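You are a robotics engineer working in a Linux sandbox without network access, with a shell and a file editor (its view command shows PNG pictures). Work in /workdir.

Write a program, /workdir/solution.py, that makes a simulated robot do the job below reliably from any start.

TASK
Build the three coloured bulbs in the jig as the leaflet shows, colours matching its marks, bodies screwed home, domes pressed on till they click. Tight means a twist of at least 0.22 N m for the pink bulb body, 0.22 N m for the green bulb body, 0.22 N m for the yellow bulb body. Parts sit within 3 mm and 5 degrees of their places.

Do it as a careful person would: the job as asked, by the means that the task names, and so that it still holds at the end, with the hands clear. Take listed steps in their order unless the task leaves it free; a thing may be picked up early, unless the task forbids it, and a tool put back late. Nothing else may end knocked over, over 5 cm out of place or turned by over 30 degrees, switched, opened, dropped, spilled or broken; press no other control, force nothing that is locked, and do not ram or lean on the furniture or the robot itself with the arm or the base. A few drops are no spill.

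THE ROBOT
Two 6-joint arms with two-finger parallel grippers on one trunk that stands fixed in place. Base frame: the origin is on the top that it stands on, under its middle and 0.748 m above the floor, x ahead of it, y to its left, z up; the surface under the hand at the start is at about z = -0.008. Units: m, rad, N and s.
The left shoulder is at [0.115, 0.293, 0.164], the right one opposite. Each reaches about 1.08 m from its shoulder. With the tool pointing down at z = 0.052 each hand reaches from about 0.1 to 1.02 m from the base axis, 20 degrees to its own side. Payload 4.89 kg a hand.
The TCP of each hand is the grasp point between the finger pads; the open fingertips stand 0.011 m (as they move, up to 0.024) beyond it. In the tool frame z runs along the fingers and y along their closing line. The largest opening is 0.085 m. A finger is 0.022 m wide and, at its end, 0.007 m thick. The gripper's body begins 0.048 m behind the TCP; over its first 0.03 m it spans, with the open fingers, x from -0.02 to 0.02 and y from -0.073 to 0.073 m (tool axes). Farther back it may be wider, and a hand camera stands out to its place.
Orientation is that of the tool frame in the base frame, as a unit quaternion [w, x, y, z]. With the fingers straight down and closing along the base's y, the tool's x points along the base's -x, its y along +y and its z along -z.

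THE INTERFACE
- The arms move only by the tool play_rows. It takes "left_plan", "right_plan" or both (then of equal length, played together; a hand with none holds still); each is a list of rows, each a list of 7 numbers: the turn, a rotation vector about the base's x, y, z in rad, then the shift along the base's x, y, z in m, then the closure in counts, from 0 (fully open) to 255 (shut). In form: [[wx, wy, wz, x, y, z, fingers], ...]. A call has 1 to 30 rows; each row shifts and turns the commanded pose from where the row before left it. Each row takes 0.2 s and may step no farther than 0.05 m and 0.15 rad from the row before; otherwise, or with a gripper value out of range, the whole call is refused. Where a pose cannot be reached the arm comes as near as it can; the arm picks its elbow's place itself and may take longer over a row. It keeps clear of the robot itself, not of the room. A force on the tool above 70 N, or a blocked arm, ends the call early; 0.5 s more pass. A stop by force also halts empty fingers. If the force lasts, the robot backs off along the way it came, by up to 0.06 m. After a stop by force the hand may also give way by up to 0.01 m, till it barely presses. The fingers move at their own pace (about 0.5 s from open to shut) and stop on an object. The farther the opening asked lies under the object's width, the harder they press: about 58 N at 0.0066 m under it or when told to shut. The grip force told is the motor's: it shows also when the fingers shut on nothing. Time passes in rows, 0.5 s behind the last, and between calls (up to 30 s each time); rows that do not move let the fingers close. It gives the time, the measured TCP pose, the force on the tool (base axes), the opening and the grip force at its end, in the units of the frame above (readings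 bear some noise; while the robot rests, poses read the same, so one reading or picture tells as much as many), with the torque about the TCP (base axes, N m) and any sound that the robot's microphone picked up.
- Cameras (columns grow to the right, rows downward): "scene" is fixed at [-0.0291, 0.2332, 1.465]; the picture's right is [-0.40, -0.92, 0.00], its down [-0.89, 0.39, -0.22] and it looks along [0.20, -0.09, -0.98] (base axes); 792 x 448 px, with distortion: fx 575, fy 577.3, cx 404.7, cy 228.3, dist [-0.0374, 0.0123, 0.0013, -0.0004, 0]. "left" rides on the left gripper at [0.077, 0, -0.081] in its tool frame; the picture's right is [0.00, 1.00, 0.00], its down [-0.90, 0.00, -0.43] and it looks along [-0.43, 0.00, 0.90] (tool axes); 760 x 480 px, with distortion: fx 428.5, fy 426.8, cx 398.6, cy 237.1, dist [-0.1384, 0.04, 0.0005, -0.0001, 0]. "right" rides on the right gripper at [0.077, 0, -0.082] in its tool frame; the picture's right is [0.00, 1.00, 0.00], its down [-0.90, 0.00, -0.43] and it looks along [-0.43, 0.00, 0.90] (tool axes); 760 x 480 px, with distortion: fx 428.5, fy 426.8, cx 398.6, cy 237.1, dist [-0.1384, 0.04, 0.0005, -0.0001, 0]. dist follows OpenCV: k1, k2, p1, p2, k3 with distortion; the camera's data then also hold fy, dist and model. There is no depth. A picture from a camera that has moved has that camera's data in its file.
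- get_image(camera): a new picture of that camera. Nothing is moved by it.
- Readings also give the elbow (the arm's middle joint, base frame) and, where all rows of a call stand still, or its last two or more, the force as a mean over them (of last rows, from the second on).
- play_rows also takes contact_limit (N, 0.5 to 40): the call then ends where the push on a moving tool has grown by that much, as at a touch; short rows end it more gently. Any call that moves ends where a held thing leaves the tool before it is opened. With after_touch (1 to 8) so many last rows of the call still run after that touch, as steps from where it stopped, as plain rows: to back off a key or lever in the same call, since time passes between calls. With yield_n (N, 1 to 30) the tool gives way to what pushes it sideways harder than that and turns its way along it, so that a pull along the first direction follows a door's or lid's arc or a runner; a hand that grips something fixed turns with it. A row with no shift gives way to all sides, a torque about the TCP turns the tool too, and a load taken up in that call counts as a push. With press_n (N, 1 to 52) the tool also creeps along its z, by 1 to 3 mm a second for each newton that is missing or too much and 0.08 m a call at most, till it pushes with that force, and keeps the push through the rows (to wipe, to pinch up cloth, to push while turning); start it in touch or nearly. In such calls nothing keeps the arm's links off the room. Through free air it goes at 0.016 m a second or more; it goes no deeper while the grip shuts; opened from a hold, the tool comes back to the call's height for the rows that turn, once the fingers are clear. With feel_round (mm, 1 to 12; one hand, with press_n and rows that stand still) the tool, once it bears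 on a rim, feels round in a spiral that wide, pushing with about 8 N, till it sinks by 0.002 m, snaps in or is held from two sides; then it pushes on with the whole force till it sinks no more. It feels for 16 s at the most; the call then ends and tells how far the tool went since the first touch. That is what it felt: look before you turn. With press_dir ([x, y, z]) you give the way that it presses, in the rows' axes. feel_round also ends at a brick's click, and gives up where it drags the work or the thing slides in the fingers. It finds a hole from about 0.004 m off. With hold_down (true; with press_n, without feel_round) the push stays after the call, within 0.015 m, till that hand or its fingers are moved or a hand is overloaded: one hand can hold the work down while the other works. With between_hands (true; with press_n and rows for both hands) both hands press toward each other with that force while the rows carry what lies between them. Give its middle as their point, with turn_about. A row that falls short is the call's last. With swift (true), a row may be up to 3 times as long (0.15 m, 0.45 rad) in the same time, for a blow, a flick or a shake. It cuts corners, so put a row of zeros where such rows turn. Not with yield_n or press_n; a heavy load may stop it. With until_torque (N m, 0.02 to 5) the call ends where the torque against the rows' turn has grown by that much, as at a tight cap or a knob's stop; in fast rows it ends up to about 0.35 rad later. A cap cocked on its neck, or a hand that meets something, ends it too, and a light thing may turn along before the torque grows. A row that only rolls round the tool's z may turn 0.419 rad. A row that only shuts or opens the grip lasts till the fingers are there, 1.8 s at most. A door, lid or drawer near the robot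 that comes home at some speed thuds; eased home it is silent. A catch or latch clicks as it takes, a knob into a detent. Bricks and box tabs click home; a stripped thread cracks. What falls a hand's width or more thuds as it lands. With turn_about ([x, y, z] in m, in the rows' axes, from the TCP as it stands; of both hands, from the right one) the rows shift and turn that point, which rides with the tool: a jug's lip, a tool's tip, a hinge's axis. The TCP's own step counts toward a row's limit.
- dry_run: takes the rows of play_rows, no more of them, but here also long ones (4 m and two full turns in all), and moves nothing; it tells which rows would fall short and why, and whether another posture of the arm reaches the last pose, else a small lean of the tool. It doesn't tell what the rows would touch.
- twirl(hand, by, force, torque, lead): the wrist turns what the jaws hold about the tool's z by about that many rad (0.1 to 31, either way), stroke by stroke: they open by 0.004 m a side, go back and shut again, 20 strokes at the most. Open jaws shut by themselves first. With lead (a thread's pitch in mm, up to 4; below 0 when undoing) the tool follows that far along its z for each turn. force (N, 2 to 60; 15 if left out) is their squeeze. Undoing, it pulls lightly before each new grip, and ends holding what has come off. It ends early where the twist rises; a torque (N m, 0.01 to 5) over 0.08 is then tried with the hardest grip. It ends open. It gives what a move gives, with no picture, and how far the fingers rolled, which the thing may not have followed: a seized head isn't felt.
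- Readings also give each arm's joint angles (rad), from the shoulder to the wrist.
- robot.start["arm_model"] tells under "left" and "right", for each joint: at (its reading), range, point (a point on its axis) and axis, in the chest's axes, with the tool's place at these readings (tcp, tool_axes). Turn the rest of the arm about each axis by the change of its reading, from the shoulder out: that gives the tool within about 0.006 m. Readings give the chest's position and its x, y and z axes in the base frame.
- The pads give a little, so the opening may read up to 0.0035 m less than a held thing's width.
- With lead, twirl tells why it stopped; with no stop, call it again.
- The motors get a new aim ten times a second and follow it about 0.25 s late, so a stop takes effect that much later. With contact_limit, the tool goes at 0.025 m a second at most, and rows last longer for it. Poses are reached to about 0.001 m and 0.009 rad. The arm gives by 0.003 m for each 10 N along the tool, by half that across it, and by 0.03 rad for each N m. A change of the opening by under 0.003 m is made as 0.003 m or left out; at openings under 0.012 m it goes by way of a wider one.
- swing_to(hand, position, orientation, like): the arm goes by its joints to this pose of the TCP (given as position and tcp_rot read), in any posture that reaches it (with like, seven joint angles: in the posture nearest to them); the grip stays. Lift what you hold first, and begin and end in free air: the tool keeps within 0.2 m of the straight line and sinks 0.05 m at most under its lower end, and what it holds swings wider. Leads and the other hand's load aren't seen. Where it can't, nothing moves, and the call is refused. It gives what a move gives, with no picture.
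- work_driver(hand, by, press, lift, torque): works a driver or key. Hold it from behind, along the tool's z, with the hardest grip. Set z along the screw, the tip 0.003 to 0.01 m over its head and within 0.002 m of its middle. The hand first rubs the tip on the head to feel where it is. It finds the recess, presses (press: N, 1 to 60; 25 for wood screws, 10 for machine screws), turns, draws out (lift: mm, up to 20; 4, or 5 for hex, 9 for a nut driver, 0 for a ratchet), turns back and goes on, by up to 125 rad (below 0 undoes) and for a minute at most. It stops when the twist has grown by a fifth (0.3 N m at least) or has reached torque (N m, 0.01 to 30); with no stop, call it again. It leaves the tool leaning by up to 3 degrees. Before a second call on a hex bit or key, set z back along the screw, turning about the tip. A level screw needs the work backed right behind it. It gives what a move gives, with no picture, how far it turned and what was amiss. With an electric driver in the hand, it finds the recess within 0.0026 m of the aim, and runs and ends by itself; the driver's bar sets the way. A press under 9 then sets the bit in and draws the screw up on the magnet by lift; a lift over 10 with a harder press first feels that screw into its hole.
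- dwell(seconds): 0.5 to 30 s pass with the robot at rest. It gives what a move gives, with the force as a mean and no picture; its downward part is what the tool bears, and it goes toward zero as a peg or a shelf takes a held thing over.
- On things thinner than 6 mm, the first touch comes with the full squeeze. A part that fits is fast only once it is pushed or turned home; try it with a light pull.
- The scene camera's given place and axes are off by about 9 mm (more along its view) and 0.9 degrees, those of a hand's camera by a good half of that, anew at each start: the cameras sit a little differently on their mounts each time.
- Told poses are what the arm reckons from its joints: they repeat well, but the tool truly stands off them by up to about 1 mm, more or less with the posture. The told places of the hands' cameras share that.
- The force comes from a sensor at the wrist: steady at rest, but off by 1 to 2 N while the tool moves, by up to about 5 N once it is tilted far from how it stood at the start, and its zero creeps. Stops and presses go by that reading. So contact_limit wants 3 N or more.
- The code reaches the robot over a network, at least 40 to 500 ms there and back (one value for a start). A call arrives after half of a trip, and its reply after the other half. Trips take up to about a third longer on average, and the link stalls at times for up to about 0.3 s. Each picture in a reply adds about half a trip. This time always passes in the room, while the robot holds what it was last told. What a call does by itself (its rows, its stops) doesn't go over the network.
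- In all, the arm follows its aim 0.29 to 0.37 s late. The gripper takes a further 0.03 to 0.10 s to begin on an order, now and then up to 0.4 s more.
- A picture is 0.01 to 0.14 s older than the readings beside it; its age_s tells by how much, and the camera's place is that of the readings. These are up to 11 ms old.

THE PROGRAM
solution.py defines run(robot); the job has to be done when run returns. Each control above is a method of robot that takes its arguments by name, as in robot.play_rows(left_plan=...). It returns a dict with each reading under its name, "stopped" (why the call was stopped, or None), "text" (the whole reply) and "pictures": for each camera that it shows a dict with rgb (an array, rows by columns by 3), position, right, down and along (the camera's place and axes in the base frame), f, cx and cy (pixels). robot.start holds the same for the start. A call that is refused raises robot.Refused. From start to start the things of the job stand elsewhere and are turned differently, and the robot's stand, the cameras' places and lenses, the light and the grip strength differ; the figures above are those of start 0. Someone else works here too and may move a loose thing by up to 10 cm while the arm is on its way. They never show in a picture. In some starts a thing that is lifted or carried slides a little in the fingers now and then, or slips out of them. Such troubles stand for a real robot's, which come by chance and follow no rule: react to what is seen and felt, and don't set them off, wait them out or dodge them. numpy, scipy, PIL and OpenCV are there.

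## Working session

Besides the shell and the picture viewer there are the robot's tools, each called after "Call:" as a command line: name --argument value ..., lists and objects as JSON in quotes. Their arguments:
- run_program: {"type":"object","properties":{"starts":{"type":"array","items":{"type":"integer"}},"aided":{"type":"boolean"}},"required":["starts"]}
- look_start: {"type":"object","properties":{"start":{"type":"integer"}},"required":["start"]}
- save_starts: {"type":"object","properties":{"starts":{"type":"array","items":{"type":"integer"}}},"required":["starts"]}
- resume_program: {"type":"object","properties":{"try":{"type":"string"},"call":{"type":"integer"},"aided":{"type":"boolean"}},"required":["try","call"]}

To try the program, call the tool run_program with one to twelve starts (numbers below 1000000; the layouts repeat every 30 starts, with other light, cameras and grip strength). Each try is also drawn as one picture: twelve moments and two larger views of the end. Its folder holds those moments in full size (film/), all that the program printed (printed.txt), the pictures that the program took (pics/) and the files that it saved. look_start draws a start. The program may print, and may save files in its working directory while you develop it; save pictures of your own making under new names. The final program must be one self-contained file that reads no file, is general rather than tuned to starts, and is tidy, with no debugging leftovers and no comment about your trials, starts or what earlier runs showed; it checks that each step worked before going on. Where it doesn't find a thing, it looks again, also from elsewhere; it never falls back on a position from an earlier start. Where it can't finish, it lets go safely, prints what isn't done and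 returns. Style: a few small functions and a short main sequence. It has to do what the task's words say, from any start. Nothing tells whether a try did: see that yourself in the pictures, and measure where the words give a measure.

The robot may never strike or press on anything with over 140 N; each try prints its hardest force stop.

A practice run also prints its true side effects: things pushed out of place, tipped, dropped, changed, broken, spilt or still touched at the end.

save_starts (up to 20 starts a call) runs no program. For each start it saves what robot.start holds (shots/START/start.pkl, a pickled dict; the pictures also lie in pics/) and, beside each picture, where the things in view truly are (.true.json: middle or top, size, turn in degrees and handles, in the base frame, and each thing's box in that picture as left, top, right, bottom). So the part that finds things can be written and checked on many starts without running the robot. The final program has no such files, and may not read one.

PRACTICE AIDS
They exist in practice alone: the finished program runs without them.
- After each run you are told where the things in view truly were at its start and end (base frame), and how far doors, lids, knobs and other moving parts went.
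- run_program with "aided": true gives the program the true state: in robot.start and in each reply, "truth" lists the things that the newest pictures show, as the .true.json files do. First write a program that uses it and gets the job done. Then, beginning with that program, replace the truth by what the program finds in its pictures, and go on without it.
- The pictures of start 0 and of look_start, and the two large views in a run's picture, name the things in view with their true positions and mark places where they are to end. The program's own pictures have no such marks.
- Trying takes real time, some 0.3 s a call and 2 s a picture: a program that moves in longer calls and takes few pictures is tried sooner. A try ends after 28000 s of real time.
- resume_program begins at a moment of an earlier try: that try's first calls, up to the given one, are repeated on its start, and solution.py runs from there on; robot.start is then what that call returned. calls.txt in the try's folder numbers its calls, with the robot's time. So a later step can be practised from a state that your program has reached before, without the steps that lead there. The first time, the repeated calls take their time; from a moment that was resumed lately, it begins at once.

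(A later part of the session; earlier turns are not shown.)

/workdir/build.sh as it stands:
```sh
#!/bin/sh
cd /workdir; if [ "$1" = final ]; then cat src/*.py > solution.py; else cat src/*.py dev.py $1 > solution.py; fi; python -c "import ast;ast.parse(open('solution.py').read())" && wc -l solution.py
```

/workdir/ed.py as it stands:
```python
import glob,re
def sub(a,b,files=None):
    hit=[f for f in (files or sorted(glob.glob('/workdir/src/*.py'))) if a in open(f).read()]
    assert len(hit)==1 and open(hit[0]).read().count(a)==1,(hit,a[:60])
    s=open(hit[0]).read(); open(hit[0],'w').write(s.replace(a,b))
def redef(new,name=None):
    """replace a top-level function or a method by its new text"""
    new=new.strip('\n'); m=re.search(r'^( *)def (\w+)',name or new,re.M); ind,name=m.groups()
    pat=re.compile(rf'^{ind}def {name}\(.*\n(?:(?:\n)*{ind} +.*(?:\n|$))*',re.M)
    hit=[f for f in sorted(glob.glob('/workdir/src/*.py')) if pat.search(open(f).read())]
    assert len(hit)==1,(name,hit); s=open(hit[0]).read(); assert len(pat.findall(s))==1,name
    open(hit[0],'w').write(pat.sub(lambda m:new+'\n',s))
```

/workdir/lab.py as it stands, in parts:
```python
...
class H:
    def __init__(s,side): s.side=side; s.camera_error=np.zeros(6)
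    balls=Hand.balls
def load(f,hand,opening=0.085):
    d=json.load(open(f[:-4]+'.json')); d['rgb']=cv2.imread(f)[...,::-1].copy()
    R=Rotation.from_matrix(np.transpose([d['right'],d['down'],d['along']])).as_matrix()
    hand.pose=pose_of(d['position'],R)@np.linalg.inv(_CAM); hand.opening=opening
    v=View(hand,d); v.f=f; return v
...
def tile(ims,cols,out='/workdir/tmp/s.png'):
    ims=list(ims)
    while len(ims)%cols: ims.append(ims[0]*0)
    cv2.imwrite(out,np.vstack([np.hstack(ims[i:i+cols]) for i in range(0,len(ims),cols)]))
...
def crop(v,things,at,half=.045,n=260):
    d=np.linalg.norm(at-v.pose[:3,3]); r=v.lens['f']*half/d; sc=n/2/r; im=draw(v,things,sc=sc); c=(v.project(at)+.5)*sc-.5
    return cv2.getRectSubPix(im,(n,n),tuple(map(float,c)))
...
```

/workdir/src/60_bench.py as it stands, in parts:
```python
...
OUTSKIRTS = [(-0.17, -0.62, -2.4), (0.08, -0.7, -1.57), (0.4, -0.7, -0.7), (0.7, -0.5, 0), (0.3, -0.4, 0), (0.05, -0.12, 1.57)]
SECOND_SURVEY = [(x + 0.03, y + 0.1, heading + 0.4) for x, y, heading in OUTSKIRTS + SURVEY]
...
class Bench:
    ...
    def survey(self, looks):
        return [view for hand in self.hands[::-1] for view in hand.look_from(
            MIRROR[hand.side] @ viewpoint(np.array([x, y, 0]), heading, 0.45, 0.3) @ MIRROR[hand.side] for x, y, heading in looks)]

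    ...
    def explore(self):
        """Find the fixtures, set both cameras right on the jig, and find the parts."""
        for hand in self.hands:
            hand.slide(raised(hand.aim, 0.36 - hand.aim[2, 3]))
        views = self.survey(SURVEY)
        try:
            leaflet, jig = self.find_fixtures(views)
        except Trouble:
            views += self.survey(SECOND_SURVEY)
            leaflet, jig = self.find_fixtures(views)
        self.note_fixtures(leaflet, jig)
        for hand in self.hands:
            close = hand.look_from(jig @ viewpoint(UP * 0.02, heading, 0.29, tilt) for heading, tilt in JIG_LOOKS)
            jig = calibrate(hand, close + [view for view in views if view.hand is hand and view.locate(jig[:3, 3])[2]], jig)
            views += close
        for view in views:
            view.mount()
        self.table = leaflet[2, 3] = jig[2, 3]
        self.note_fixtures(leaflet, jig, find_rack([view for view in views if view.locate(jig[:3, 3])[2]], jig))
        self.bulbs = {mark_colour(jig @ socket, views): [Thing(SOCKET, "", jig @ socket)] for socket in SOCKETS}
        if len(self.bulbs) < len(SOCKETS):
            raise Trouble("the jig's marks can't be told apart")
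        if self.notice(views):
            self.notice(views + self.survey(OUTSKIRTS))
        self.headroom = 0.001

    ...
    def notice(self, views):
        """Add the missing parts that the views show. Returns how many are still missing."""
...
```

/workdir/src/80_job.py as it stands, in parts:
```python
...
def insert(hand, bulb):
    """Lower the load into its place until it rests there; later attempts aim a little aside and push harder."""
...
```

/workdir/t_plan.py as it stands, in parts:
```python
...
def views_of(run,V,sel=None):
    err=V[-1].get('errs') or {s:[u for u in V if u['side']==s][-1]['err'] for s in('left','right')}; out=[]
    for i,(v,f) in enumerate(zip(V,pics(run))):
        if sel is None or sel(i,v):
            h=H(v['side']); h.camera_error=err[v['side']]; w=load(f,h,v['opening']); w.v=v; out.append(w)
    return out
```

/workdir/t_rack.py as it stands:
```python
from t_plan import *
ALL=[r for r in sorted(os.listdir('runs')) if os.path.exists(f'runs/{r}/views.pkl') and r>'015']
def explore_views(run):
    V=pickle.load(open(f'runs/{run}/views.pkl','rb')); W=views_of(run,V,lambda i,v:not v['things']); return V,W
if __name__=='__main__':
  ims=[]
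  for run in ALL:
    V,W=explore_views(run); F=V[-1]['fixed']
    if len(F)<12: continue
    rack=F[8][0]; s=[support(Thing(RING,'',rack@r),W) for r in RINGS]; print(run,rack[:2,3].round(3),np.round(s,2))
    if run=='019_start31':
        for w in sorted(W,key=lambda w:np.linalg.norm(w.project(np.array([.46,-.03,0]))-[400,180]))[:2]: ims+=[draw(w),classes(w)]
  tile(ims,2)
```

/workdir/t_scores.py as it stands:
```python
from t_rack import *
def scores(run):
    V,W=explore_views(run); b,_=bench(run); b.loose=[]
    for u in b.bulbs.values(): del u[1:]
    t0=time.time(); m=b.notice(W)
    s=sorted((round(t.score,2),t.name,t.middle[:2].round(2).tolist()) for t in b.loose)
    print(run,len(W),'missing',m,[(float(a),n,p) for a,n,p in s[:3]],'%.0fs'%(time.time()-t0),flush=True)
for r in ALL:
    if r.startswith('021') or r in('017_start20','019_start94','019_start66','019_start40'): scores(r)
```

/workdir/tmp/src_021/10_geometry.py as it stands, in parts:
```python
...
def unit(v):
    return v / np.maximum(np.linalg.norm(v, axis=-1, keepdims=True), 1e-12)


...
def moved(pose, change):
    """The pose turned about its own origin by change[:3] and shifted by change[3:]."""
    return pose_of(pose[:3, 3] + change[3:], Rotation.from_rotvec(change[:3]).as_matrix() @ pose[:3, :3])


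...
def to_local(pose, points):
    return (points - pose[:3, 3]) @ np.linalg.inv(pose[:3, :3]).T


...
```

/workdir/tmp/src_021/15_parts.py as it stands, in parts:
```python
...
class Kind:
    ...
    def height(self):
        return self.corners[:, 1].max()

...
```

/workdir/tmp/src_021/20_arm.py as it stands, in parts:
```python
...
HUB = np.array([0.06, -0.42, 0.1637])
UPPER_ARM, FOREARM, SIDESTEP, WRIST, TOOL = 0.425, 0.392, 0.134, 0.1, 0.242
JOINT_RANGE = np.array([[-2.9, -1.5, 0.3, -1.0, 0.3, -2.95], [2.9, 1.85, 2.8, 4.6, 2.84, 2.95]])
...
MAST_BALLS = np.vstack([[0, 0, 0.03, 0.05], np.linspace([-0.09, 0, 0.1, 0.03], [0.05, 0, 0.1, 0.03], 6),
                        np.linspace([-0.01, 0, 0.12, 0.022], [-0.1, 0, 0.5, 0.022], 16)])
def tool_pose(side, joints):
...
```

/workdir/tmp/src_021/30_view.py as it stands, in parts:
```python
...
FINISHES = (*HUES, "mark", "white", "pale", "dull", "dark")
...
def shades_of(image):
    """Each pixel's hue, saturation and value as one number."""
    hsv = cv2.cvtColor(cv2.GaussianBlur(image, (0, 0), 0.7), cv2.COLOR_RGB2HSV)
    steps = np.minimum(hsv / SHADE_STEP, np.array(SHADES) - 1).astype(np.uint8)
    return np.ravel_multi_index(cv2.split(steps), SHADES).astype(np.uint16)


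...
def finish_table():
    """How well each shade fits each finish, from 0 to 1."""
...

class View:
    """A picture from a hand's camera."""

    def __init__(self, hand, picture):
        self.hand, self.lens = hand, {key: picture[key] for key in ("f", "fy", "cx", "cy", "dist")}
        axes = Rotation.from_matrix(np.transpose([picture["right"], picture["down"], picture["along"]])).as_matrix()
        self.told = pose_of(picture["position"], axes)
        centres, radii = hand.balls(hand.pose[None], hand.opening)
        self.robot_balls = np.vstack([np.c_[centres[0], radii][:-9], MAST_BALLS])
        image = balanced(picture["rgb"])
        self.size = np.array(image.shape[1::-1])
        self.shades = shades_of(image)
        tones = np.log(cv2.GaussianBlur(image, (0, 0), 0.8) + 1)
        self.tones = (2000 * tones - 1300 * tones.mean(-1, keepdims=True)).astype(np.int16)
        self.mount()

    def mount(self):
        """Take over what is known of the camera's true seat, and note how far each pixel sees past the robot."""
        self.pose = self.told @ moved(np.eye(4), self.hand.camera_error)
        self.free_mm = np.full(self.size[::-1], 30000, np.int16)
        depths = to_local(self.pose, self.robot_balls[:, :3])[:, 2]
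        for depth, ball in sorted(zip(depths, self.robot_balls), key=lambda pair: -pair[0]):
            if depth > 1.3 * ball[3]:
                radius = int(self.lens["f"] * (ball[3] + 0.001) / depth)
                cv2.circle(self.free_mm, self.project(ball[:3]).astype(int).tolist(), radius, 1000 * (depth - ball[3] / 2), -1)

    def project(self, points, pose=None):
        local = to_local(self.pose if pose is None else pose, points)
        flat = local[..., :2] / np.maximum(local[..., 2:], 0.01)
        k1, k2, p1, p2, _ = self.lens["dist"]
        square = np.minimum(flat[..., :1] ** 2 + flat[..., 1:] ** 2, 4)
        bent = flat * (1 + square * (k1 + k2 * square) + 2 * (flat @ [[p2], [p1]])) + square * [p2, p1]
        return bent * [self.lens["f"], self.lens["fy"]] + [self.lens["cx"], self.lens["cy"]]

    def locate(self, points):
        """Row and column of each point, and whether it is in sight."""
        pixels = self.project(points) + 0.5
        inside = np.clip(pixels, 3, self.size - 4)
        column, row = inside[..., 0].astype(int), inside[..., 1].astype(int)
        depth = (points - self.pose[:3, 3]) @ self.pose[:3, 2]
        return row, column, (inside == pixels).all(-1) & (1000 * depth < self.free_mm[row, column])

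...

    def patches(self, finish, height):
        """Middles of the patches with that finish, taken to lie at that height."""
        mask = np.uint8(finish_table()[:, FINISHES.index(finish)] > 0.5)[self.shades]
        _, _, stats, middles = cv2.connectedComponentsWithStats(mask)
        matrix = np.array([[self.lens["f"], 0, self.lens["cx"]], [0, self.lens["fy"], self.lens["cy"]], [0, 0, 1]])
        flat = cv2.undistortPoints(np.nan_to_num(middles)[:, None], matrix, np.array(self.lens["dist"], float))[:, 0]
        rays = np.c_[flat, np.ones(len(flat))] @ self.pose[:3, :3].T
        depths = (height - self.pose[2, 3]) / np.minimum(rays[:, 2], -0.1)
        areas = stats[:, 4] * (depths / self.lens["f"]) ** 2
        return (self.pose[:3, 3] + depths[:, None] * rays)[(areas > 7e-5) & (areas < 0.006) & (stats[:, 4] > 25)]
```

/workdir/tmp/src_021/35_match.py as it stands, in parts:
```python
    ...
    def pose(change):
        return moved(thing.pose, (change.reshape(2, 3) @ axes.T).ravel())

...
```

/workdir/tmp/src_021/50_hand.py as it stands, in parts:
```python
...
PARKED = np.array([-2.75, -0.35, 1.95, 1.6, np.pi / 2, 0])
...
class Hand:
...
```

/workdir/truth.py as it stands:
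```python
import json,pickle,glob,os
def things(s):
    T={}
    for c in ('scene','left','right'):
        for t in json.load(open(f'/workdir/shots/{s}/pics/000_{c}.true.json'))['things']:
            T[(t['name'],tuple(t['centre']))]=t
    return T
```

View /workdir/tmp/s.png

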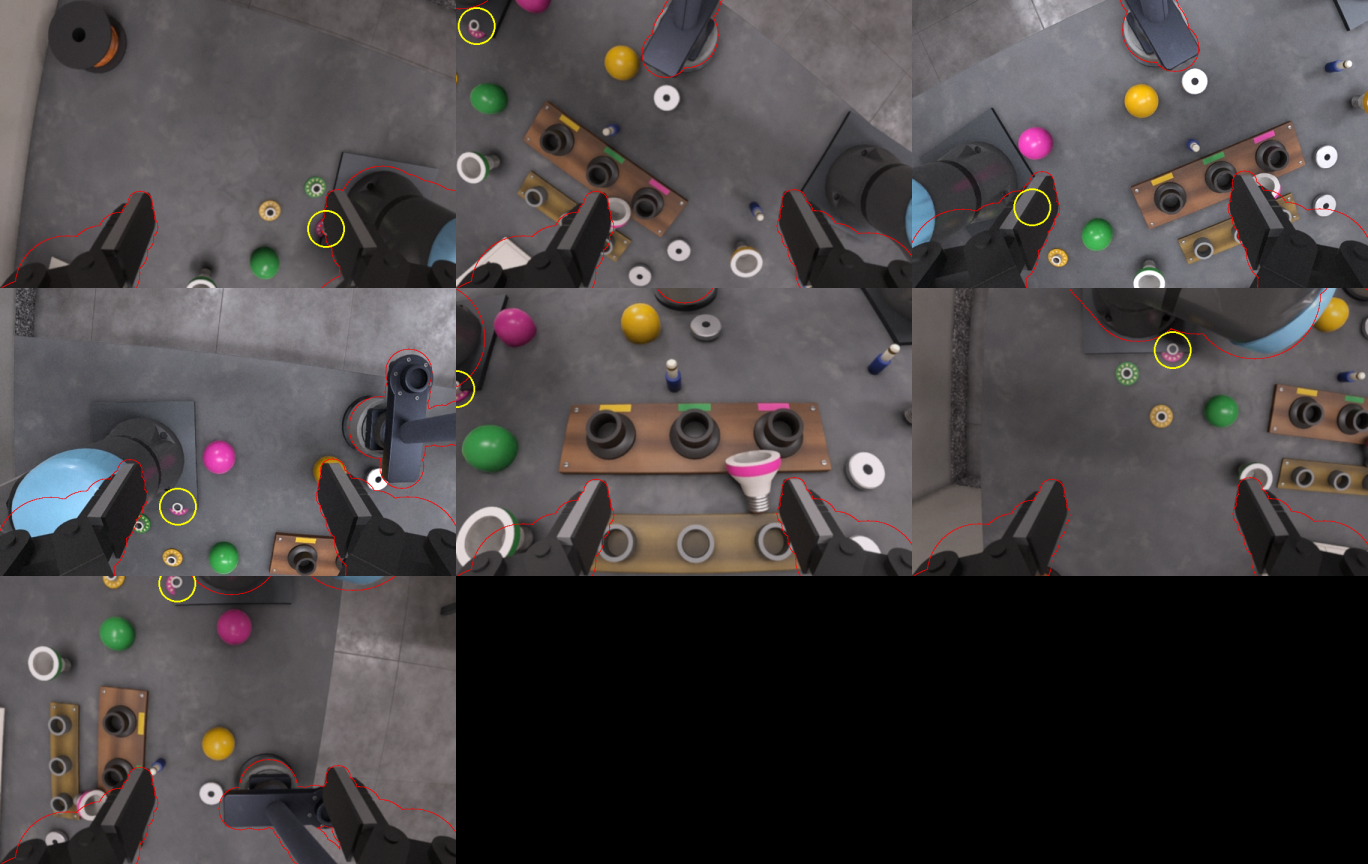

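```bash
cd /workdir && cat > tmp/x.py <<'EOF'
from t_rack import *
ims=[]
for run,p in (('021_start83',[.155,-.361]),('021_start38',[.14,-.558]),('021_start31',[.17,-.36])):
    V=pickle.load(open(f'runs/{run}/views.pkl','rb'))
    p=np.array([*p,V[-1]['table']+.006])
    W=views_of(run,V,lambda i,v:np.linalg.norm(v['pose'][:2,3]-p[:2])<.15 or i<14)
    W=[w for w in W if w.locate(p)[2] and to_local(w.pose,p)[2]>0]
    W.sort(key=lambda w:np.linalg.norm(w.pose[:3,3]-p))
    for w in [W[i] for i in np.linspace(0,len(W)-1,5).astype(int)]: ims.append(crop(w,[],p,.05,280))
tile(ims,5)
EOF
python - < tmp/x.py; grep -n "pink light disc" runs/021_start83/log.txt | cut -c1-200
```

```text
13:  182.2 c66 find_parts pink light disc 
21:  268.4 c89 find_parts pink light disc 
163: 1043.5 c407 find_parts pink light disc [ 0.155 -0.362 -0.003] 0 sc 0.50
164: 1043.5 c407 plan_grasp ==== pink light disc [ 0.155 -0.362 -0.002] left tilt 18 open 0.041
165: 1053.0 c410 fitted confirm pink light disc sc 0.68 d [-0.9, 0.2, 0.0] lean 0.0 | true [0.155, -0.361, -0.002] tilt 0 err [-1.1, -0.5, -0.4]
167: 1057.7 c413 fitted confirm pink light disc sc 0.67 d [-0.1, -0.3, 0.0] lean 0.0 | true [0.155, -0.361, -0.002] tilt 0 err [-1.2, -0.7, -0.4]
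170: 1062.6 c417 check_load pink light disc sc 0.61 0.63 0.64 lean 0.0 0.0188 84.3 | true [0.155, -0.361, 0.011] tilt 0 err [-1.1, 0.4, -0.4]
171: 1073.1 c420 check_load pink light disc sc 0.65 0.65 0.66 lean 0.2 0.0188 84.2 | true [0.382, -0.24, 0.028] tilt 0 err [-1.5, 0.2, -0.3]
174: 1084.7 c425 plan_grasp ==== pink light disc [ 0.38  -0.24  -0.002] right tilt 0 open 0.041
175: 1111.6 c432 fitted confirm pink light disc sc 0.86 d [2.0, -0.7, 0.0] lean 0.0 | true [0.382, -0.24, -0.002] tilt 0 err [0.0, -0.7, -0.4]
177: 1116.2 c435 fitted confirm pink light disc sc 0.89 d [0.1, 0.1, -0.0] lean 0.0 | true [0.382, -0.24, -0.002] tilt 0 err [0.1, -0.6, -0.4]
180: 1126.2 c440 check_load pink light disc sc 0.63 0.63 0.64 lean 0.3 0.0183 87.2 | true [0.295, 0.089, 0.121] tilt 0 err [0.9, 0.4, -0.8]
184: 1137.6 c446 fitted check_built pink light disc sc 0.81 d [0.2, -0.0, -0.2] lean 0.3 | true [0.289, 0.079, 0.091] tilt 0 err [0.4, -0.3, -0.7]
```

View /workdir/tmp/s.png

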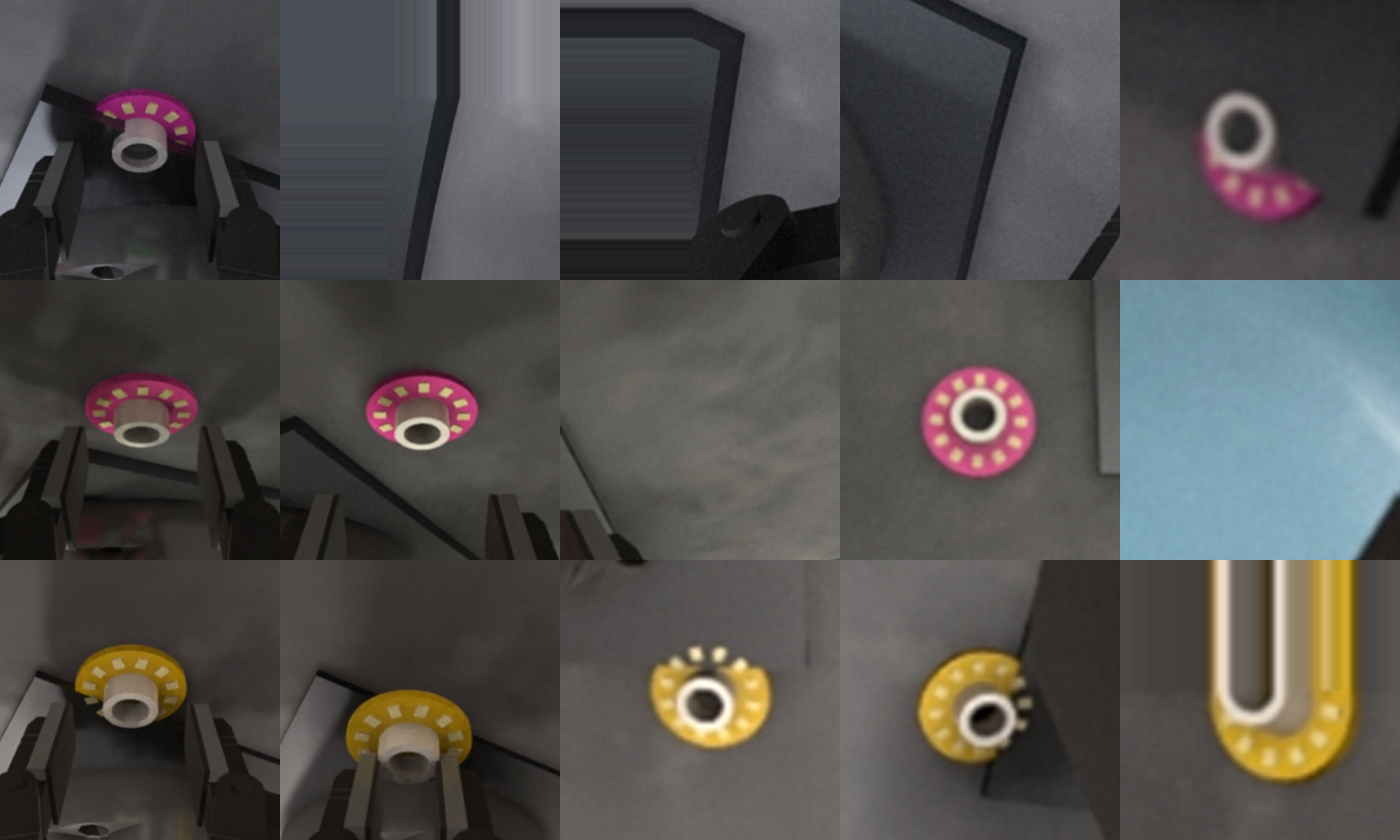

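```bash
cd /workdir && cat > tmp/x.py <<'EOF'
from t_rack import *
from truth import things
KN=('body','driver','sink','disc','dome')
D={}
for s in map(int,os.listdir('shots')): D[s]=[t for t in things(s).values() if t['name'].split()[-1] in KN]
for run in ALL:
    V=pickle.load(open(f'runs/{run}/views.pkl','rb')); s=int(run.split('start')[1]); T={}
    for v in V[:40]:
        if v['load']: break
        for t in v['truth']:
            if t['name'].split()[-1] in KN and all(u['name']!=t['name'] or np.linalg.norm(np.subtract(u['centre'],t['centre']))>.01 for u in T.values()): T[(t['name'],tuple(t['centre']))]=t
    if len(T)>=len(D.get(s,[])): D[s]=list(T.values())
for L in range(30):
    out=[]
    for s in sorted(D):
        if s%30==L:
            near=[(t['name'].split()[-1],round(t['centre'][0]-.06,3),round(abs(t['centre'][1])-.42,3)) for t in D[s] if max(abs(t['centre'][0]-.06),abs(abs(t['centre'][1])-.42))<.135]
            out.append(f"{s}[{len(D[s])}] {near or ''}")
    print(L,' | '.join(out))
EOF
python - < tmp/x.py
```

```text
0 0[15] [('sink', 0.097, -0.109)] | 30[14] [('sink', 0.097, -0.109)]
1 1[15] [('disc', 0.109, -0.064)] | 31[16] [('disc', 0.109, -0.064)]
2 2[15] [('disc', 0.084, -0.117), ('sink', 0.07, 0.109)] | 32[14] [('disc', 0.084, -0.117), ('sink', 0.07, 0.109)] | 62[14] [('disc', 0.084, -0.117), ('sink', 0.07, 0.109)]
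3 3[15]  | 33[15]  | 63[15] 
4 4[15] [('disc', 0.037, -0.132)] | 34[15] [('disc', 0.037, -0.132)] | 64[15] [('disc', 0.037, -0.132)] | 94[15] [('disc', 0.037, -0.132)]
5 5[15] [('sink', 0.097, -0.121)]
6 6[14] [('sink', 0.091, -0.071), ('dome', 0.13, -0.076)] | 36[15] [('sink', 0.091, -0.071), ('dome', 0.129, -0.076)] | 66[15] [('sink', 0.091, -0.071), ('dome', 0.13, -0.076)]
7 7[15] [('sink', 0.116, -0.045)]
8 8[15] [('sink', 0.118, -0.115)] | 38[15] [('sink', 0.118, -0.115)]
9 9[15]  | 39[14] 
10 10[12]  | 40[15]  | 70[15] 
11 11[15] [('dome', 0.123, -0.128)] | 41[11] [('dome', 0.123, -0.128)]
12 12[14] [('dome', 0.048, -0.132)] | 42[15] [('dome', 0.048, -0.132)]
13 13[15] [('sink', 0.119, -0.1), ('sink', 0.017, -0.128)] | 43[15] [('sink', 0.119, -0.1), ('sink', 0.017, -0.128)]
14 14[15] [('driver', 0.104, -0.099)] | 44[15] [('driver', 0.104, -0.099)]
15 15[15] [('driver', 0.105, -0.124)] | 45[14] [('driver', 0.105, -0.124)]
16 16[14]  | 46[15] 
17 17[15]  | 47[15] 
18 18[15]  | 48[15] 
19 19[13]  | 49[15]  | 79[14] 
20 20[15]  | 50[13] 
21 21[15] 
22 22[15] 
23 23[15] [('disc', 0.095, -0.059)] | 53[15] [('disc', 0.095, -0.059)] | 83[15] [('disc', 0.095, -0.059)]
24 24[15] [('disc', 0.121, -0.055)]
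25 25[15] 
26 26[13]  | 56[14] 
27 27[15] 
28 28[13] [('disc', 0.004, -0.121)] | 58[14] [('disc', 0.004, -0.121)]
29 29[14]  | 59[15] 
```

```bash
cd /workdir && cat > tmp/x.py <<'EOF'
from t_rack import *
from truth import things
Z={s:round(min(t['centre'][2] for t in things(s).values() if t['name']=='heat sink')-.0075,4) for s in sorted(map(int,os.listdir('shots')))}
print(sorted(Z.values()))
print({r:round(float(pickle.load(open(f'runs/{r}/views.pkl','rb'))[-1]['table']),4) for r in ALL})
ims=[]
for run,p in (('021_start83',[.15,-.34]),('019_start66',[.15,.34]),('021_start31',[.15,-.34])):
    V=pickle.load(open(f'runs/{run}/views.pkl','rb'))
    p=np.array([*p,V[-1]['table']+.006])
    W=views_of(run,V,lambda i,v:np.linalg.norm(v['pose'][:2,3]-p[:2])<.07 or i<14)
    W=[w for w in W if w.locate(p)[2] and to_local(w.pose,p)[2]>0]
    W.sort(key=lambda w:np.linalg.norm(w.pose[:3,3]-p))
    for w in [W[i] for i in np.linspace(0,len(W)-1,5).astype(int)]:
        im=crop(w,[],p,.06,280); d=np.linalg.norm(p-w.pose[:3,3]); sc=140/(w.lens['f']*.06/d)
        s=np.sign(p[1])
        P=np.array([(.16,s*y,0) for y in np.arange(.32,.42,.005)]+[(x,s*.32,0) for x in np.arange(.06,.16,.005)])
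        for x,y in (w.project(P)-w.project(p))*sc+139.5: cv2.circle(im,(int(x),int(y)),1,(0,0,255),-1)
        ims.append(im)
tile(ims,5)
EOF
python - < tmp/x.py
```

```text
[-0.0085, -0.0085, -0.0085, -0.0075, -0.0075, -0.0075, -0.0075, -0.0075, -0.0075, -0.0075, -0.0075, -0.0075, -0.0075, -0.0075, -0.0075, -0.0075, -0.0065, -0.0065, -0.0065, -0.0065, -0.0065, -0.0065, -0.0065, -0.0065, -0.0065, -0.0055, -0.0055, -0.0055, -0.0055, -0.0055, -0.0055, -0.0055, -0.0045, -0.0045, -0.0045, -0.0035, -0.0035, -0.0035, -0.0035, -0.0035, -0.0025, -0.0025, -0.0025, -0.0025, -0.0015, -0.0005, -0.0005, -0.0005, -0.0005, -0.0005]
{'015_start0': -0.0078, '015_start3': -0.0032, '015_start5': -0.0074, '015_start9': -0.0081, '016_start15': -0.0076, '016_start20': -0.0075, '016_start3': -0.0031, '016_start9': -0.008, '017_start11': -0.0008, '017_start15': -0.0077, '017_start17': -0.0061, '017_start2': -0.0042, '017_start20': -0.0075, '017_start22': -0.0024, '017_start4': -0.0091, '017_start7': -0.008, '019_start31': -0.003, '019_start40': -0.0003, '019_start66': -0.006, '019_start94': -0.0092, '021_start31': -0.0028, '021_start38': -0.0066, '021_start42': -0.0065, '021_start43': -0.0063, '021_start44': -0.001, '021_start46': -0.0067, '021_start48': -0.0036, '021_start83': -0.0085}
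```

View /workdir/tmp/s.png

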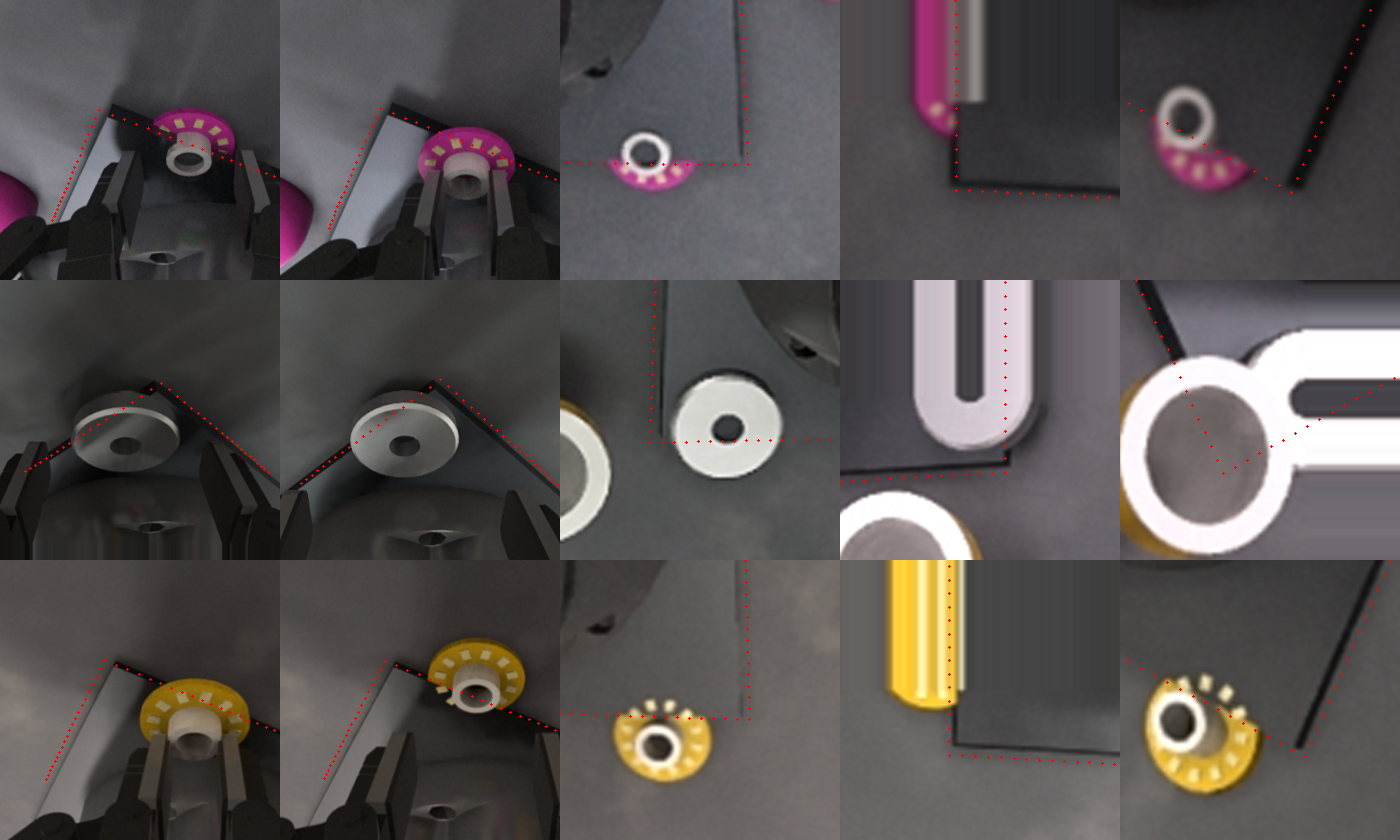

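```bash
cd /workdir && cat > tmp/x.py <<'EOF'
from ed import *
sub('''class View:
    """A picture from a hand's camera."""
''','''@cache
def sight_lines(width, height, f, fy, cx, cy, dist):
    """Directions in the camera's frame through every second pixel of every second row."""
    pixels = np.dstack(np.meshgrid(np.arange(0.5, width, 2), np.arange(0.5, height, 2)))
    flat = cv2.undistortPoints(pixels.reshape(-1, 1, 2), np.array([[f, 0, cx], [0, fy, cy], [0, 0, 1]]), np.array(dist))
    return unit(np.insert(flat.reshape(pixels.shape), 2, 1, axis=2))


class View:
    """A picture from a hand's camera."""
''')
sub('''{key: picture[key] for key in ("f", "fy", "cx", "cy", "dist")}
''','''{key: picture[key] for key in ("f", "fy", "cx", "cy")}
        self.lens["dist"] = tuple(map(float, picture["dist"]))
''')
sub('''        centres, radii = hand.balls(hand.pose[None], hand.opening)
        self.robot_balls = np.vstack([np.c_[centres[0], radii][:-9], MAST_BALLS])
''','''        arms = [arm.balls(arm.pose[None], arm.opening) for arm in (hand, hand.other)]
        self.robot_balls = np.vstack([MAST_BALLS, *(np.c_[centres[0], radii][:-9] for centres, radii in arms)])
''')
sub('''        self.shades = shades_of(image)
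''','''        self.lines, self.shades = sight_lines(*self.size, **self.lens), shades_of(image)
''')
redef('''
    def at_height(self, height):
        """Where the sight lines meet that height, and at which depth."""
        rays = self.lines @ self.pose[:3, :3].T
        lengths = (height - self.pose[2, 3]) / np.minimum(rays[..., 2], -0.05)
        return self.pose[:3, 3] + lengths[..., None] * rays, lengths * self.lines[..., 2]

    def mount(self):
        """Take over what is known of the camera's true seat, and note how far each pixel sees past the robot."""
        self.pose = self.told @ moved(np.eye(4), self.hand.camera_error)
        points, depths = self.at_height(0)
        on_foot = np.maximum(abs(points[..., 0] - HUB[0]), abs(abs(points[..., 1]) + HUB[1])) < FOOT_PLATE / 2
        free = np.where(on_foot, depths, 30)
        balls = zip(to_local(self.pose, self.robot_balls[:, :3]), self.robot_balls[:, 3] + 0.001)
        for centre, radius in sorted(balls, key=lambda ball: -ball[0][2]):
            if centre[2] > 0 and centre @ centre > radius ** 2:
                free[self.lines @ centre > np.sqrt(centre @ centre - radius ** 2)] = centre[2] - radius / 2
        self.free_mm = cv2.resize(np.int16(1000 * free), self.size.tolist(), interpolation=cv2.INTER_NEAREST)
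''','    def mount')
redef('''
    def patches(self, finish, height):
        """Middles of the patches with that finish, taken to lie at that height."""
        mask = np.uint8(finish_table()[:, FINISHES.index(finish)] > 0.5)[self.shades]
        _, _, stats, middles = cv2.connectedComponentsWithStats(mask)
        columns, rows = np.int32(np.nan_to_num(middles).T / 2)
        points, depths = self.at_height(self.lines[rows, columns], height)
        areas = stats[:, 4] * (depths / self.lens["f"]) ** 2
        return points[(areas > 7e-5) & (areas < 0.006) & (stats[:, 4] > 25)]
''')
sub('''    def at_height(self, height):
        """Where the sight lines meet that height, and at which depth."""
        rays = self.lines @''','''    def at_height(self, lines, height):
        """Where sight lines meet that height, and at which depth."""
        rays = lines @''')
sub('lengths * self.lines[..., 2]','lengths * lines[..., 2]')
sub('self.at_height(0)','self.at_height(self.lines, 0)')
sub('UPPER_ARM, FOREARM, SIDESTEP, WRIST, TOOL = 0.425,','FOOT_PLATE, UPPER_ARM, FOREARM, SIDESTEP, WRIST, TOOL = 0.2, 0.425,')
sub('''    balls=Hand.balls
''','''    balls=Hand.balls
    @property
    def other(s):
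        o=H('left' if s.side=='right' else 'right'); o.pose=tool_pose(o.side,PARKED); o.opening=.085; return o
''',['lab.py'])
EOF
python - < tmp/x.py; python - < t_scores.py
```

```text
017_start20 28 missing 0 [(0.64, 'green bulb dome', [0.34, -0.44]), (0.64, 'heat sink', [0.31, 0.35]), (0.64, 'heat sink', [0.42, 0.26])] 20s
019_start40 27 missing 1 [(0.66, 'heat sink', [0.41, 0.47]), (0.66, 'yellow bulb dome', [0.16, 0.06]), (0.67, 'heat sink', [0.2, 0.23])] 20s
019_start66 28 missing 0 [(0.68, 'heat sink', [0.26, 0.52]), (0.7, 'heat sink', [0.46, 0.48]), (0.71, 'heat sink', [0.15, 0.35])] 5s
019_start94 29 missing 0 [(0.71, 'heat sink', [0.23, 0.29]), (0.71, 'heat sink', [0.3, 0.45]), (0.72, 'yellow bulb body', [0.44, -0.11])] 7s
021_start31 30 missing 0 [(0.66, 'heat sink', [0.26, 0.25]), (0.66, 'yellow bulb dome', [0.32, -0.44]), (0.69, 'heat sink', [0.53, 0.12])] 4s
021_start38 29 missing 0 [(0.62, 'heat sink', [0.18, 0.31]), (0.7, 'heat sink', [0.48, 0.07]), (0.73, 'heat sink', [0.08, 0.09])] 21s
021_start42 29 missing 0 [(0.63, 'heat sink', [0.29, 0.43]), (0.64, 'heat sink', [0.63, 0.21]), (0.65, 'heat sink', [0.41, 0.34])] 15s
021_start43 28 missing 0 [(0.68, 'heat sink', [0.18, 0.32]), (0.69, 'heat sink', [0.13, 0.1]), (0.72, 'heat sink', [0.08, 0.29])] 4s
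021_start44 29 missing 0 [(0.68, 'heat sink', [0.23, 0.4]), (0.68, 'heat sink', [0.6, 0.2]), (0.72, 'yellow light disc', [0.39, -0.38])] 4s
021_start46 29 missing 0 [(0.65, 'heat sink', [0.5, 0.15]), (0.68, 'heat sink', [0.47, 0.07]), (0.73, 'bulb driver', [0.23, 0.0])] 4s
021_start48 29 missing 0 [(0.65, 'heat sink', [0.41, 0.2]), (0.66, 'heat sink', [0.35, 0.3]), (0.66, 'heat sink', [0.43, 0.32])] 9s
021_start83 28 missing 0 [(0.58, 'heat sink', [0.1, 0.02]), (0.64, 'heat sink', [0.35, 0.18]), (0.68, 'green bulb body', [0.37, -0.23])] 15s
```

```bash
cd /workdir && cat > tmp/x.py <<'EOF'
from ed import *
sub('''        if self.notice(views):
            self.notice(views + self.survey(OUTSKIRTS))
''','''        for looks in (OUTSKIRTS, SECOND_SURVEY, ()):
            if self.notice(views):
                views += self.survey(looks)
''')
EOF
python - < tmp/x.py; cat t_load.py; cat t_sim.py; cat stats.py
```

```text
from t_prof import *
def load_views(run,kind):
    V=pickle.load(open(f'runs/{run}/views.pkl','rb')); L=open(f'runs/{run}/log.txt').read()
    ns={int(m) for m in re.findall(r' c(\d+) (?:check_load|TROUBLE in check_load).*'+kind.name,L)}
    return views_of(run,V,lambda i,v:v['n'] in ns and v['load'])
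class HH:
    def holds(s): return True
if __name__=='__main__':
  _f=fitted; S=[]
  import lab
  def g(*a,**k): r=_f(*a,**k); S.append(round(r.score,2)); return r
  lab.fitted=g
  for run in sys.argv[2:] or RUNS:
    for w in load_views(run,globals()[sys.argv[1]]):
        h=HH(); h.pose=w.v['pose']; k,c,p=w.v['load']; h.load=Thing(K[k],c,p.copy()); h.opening=w.v['opening']; S.clear(); ok=''
        try: check_load(h,w)
        except Trouble: ok='FAIL'
        t=replace(h.load,pose=h.pose@h.load.pose); tr=min([u for u in w.v['truth'] if u['name']==t.name],key=lambda u:np.linalg.norm(t.middle-u['centre']))
        print(run[4:],w.v['n'],np.reshape(S,(3,-1)).max(1),w.v['opening'],'d',((h.load.pose-p)[:3,3]*1000).round(1),'lean %.1f'%np.degrees(lean(t.pose)),tr['tilt'],'err',((t.middle-tr['centre'])*1000).round(1),ok)
"""kinematic dry run of the building stage: python t_sim.py run seed..."""
from t_plan import *
import lab,io,contextlib
class F(Fake):
    def play_rows(s,**k):
        r=Fake.play_rows(s,**k); r.update(stopped=None,text='snap')
        for side in ('left','right'):
            if side+'_plan' in k: s.st[side+'_opening']=r[side+'_opening']=.085*(1-k[side+'_plan'][-1][6]/255)+s.sq.get(side,0)
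        return r
def close_on(h,g): h.grip=g; h.open_to(g.width)
def insert(h,bulb):
    carry_to(h,bulb); h.slide(poses_over(h,bulb[0].pose[:3,3]+UP*h.load.kind.seat,np.eye(3)))
def built(h,bulb,t): t.pose=raised(h.bench.seat(bulb,t.kind),-t.kind.travel)
def search(b,t,p):
    b.look_round(p); b.loose.append(replace(t,pose=resting(t.kind,np.array([*p[:2],0,1.2*(t.kind is BODY),1.]),b.table)))
def rec(h,t): raise
_fs=free_spot; _w=Router.winding_route
def fs(h,a): r=_fs(h,a); print(f'[down {h.load.name} g{h.grip.width} rel{np.degrees(np.arccos(-h.load.pose[2,2])):.0f} lean{r[1]}]',end=''); return r
def w(r): t0=time.time(); print('[rrt',end=''); o=_w(r); print(f' {time.time()-t0:.0f}s]',end=''); return o
Hand.close_on=close_on; Hand.look=lambda h:type('v',(),dict(locate=lambda s,p:(0,0,1)))(); Bench.search=search; Router.winding_route=w
lab.insert=insert; lab.check_built=built; lab.recover=rec; lab.free_spot=fs
lab.confirm=lab.check_load=lab.screw_home=lab.press_home=lambda *a:None
def sim(run,seed,flip=0):
    V=pickle.load(open(f'runs/{run}/views.pkl','rb')); n=next((v['n'] for v in V if len(v['things'])==15),10**6)
    f=F(0); f.sq={}
    for s in('left','right'):
        p=tool_pose(s,PARKED); f.st[s+'_position']=p[:3,3]; f.st[s+'_tcp_rot']=Rotation.from_matrix(p[:3,:3]).as_quat(scalar_first=True)
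    f.start=dict(f.st); b=Bench(f); restore(b,V,n); rng=np.random.default_rng(seed); t0=time.time(); print(run,seed,end=' ')
    for t in b.loose if seed else []:
        for _ in range(50):
            p=t.middle[:2]+rng.uniform(-.08,.08,2); u=replace(t,pose=resting(t.kind,np.array([*p,0,rng.choice(t.kind.leans) if rng.random()<flip else 0,rng.uniform(-3,3)]),b.table))
            if lean(u.pose)<.1: u.pose=pose_of(u.pose[:3,3])
            if min(distance_to(s,u.hull()).min() for s in b.solids([t]))>.008 and np.hypot(p[0]-.06,abs(p[1])-.42)>.125: t.pose=u.pose; break
    for kind in STAGES:
        lying=[t.colour for t in b.loose if t.kind is kind and lean(t.pose)>.1]
        for c in sorted(COLOURS,key=lambda c:c not in lying):
            t=choose(b,kind,c)
            try: build(b,kind,c)
            except Trouble as e: print('FAIL',e,t.name,t.middle,round(float(lean(t.pose)),1)); return b
    for h in b.hands: h.park()
    print('ok rows',f.rows,'%.0fs'%(time.time()-t0))
if __name__=='__main__':
    for run in sys.argv[1].split(','):
        for seed in sys.argv[3:]: sim(run,int(seed),float(sys.argv[2]))
import re,sys,glob,collections,numpy as np
D=collections.defaultdict(list)
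for f in sorted(sum([glob.glob(f'runs/{a}*/log.txt') for a in sys.argv[1:]],[])):
    L=open(f).read(); run=f.split('/')[1].split('start')[1]
    for who,name,sc in re.findall(r'fitted (confirm|seat_of|check_built) (?:pink |green |yellow )?(.*?) sc ([\d.]+)',L): D[who+' '+name].append((float(sc),run))
    for name,sc in re.findall(r'c\d+ check_load (?:pink |green |yellow )?(.*?) sc \S+ \S+ (\S+)',L): D['load '+name].append((float(sc),run))
    for name,rest in re.findall(r'find_parts \w* (.*?) (\[.*)',L): D['find '+name]+=[(float(s),run) for s in re.findall(r'sc ([\d.]+)',rest)]
    for t in re.findall(r'screw_home T \[ *\S+ +\S+ +([\d.-]+)',L): D['torque'].append((float(t),run))
    for part in L.split('====')[1:]:
        n=part.count('seat_of')
        if n>1: print(run,part[:22],n,'attempts',re.findall(r'feel True off \[.*?, .*?, (.*?)\]',part))
for k,v in sorted(D.items()): v.sort(); print(k,len(v),v[:3],v[len(v)//2][0],v[-1][0])
```

```bash
cd /workdir && ./build.sh
```

```text
1534 solution.py
```

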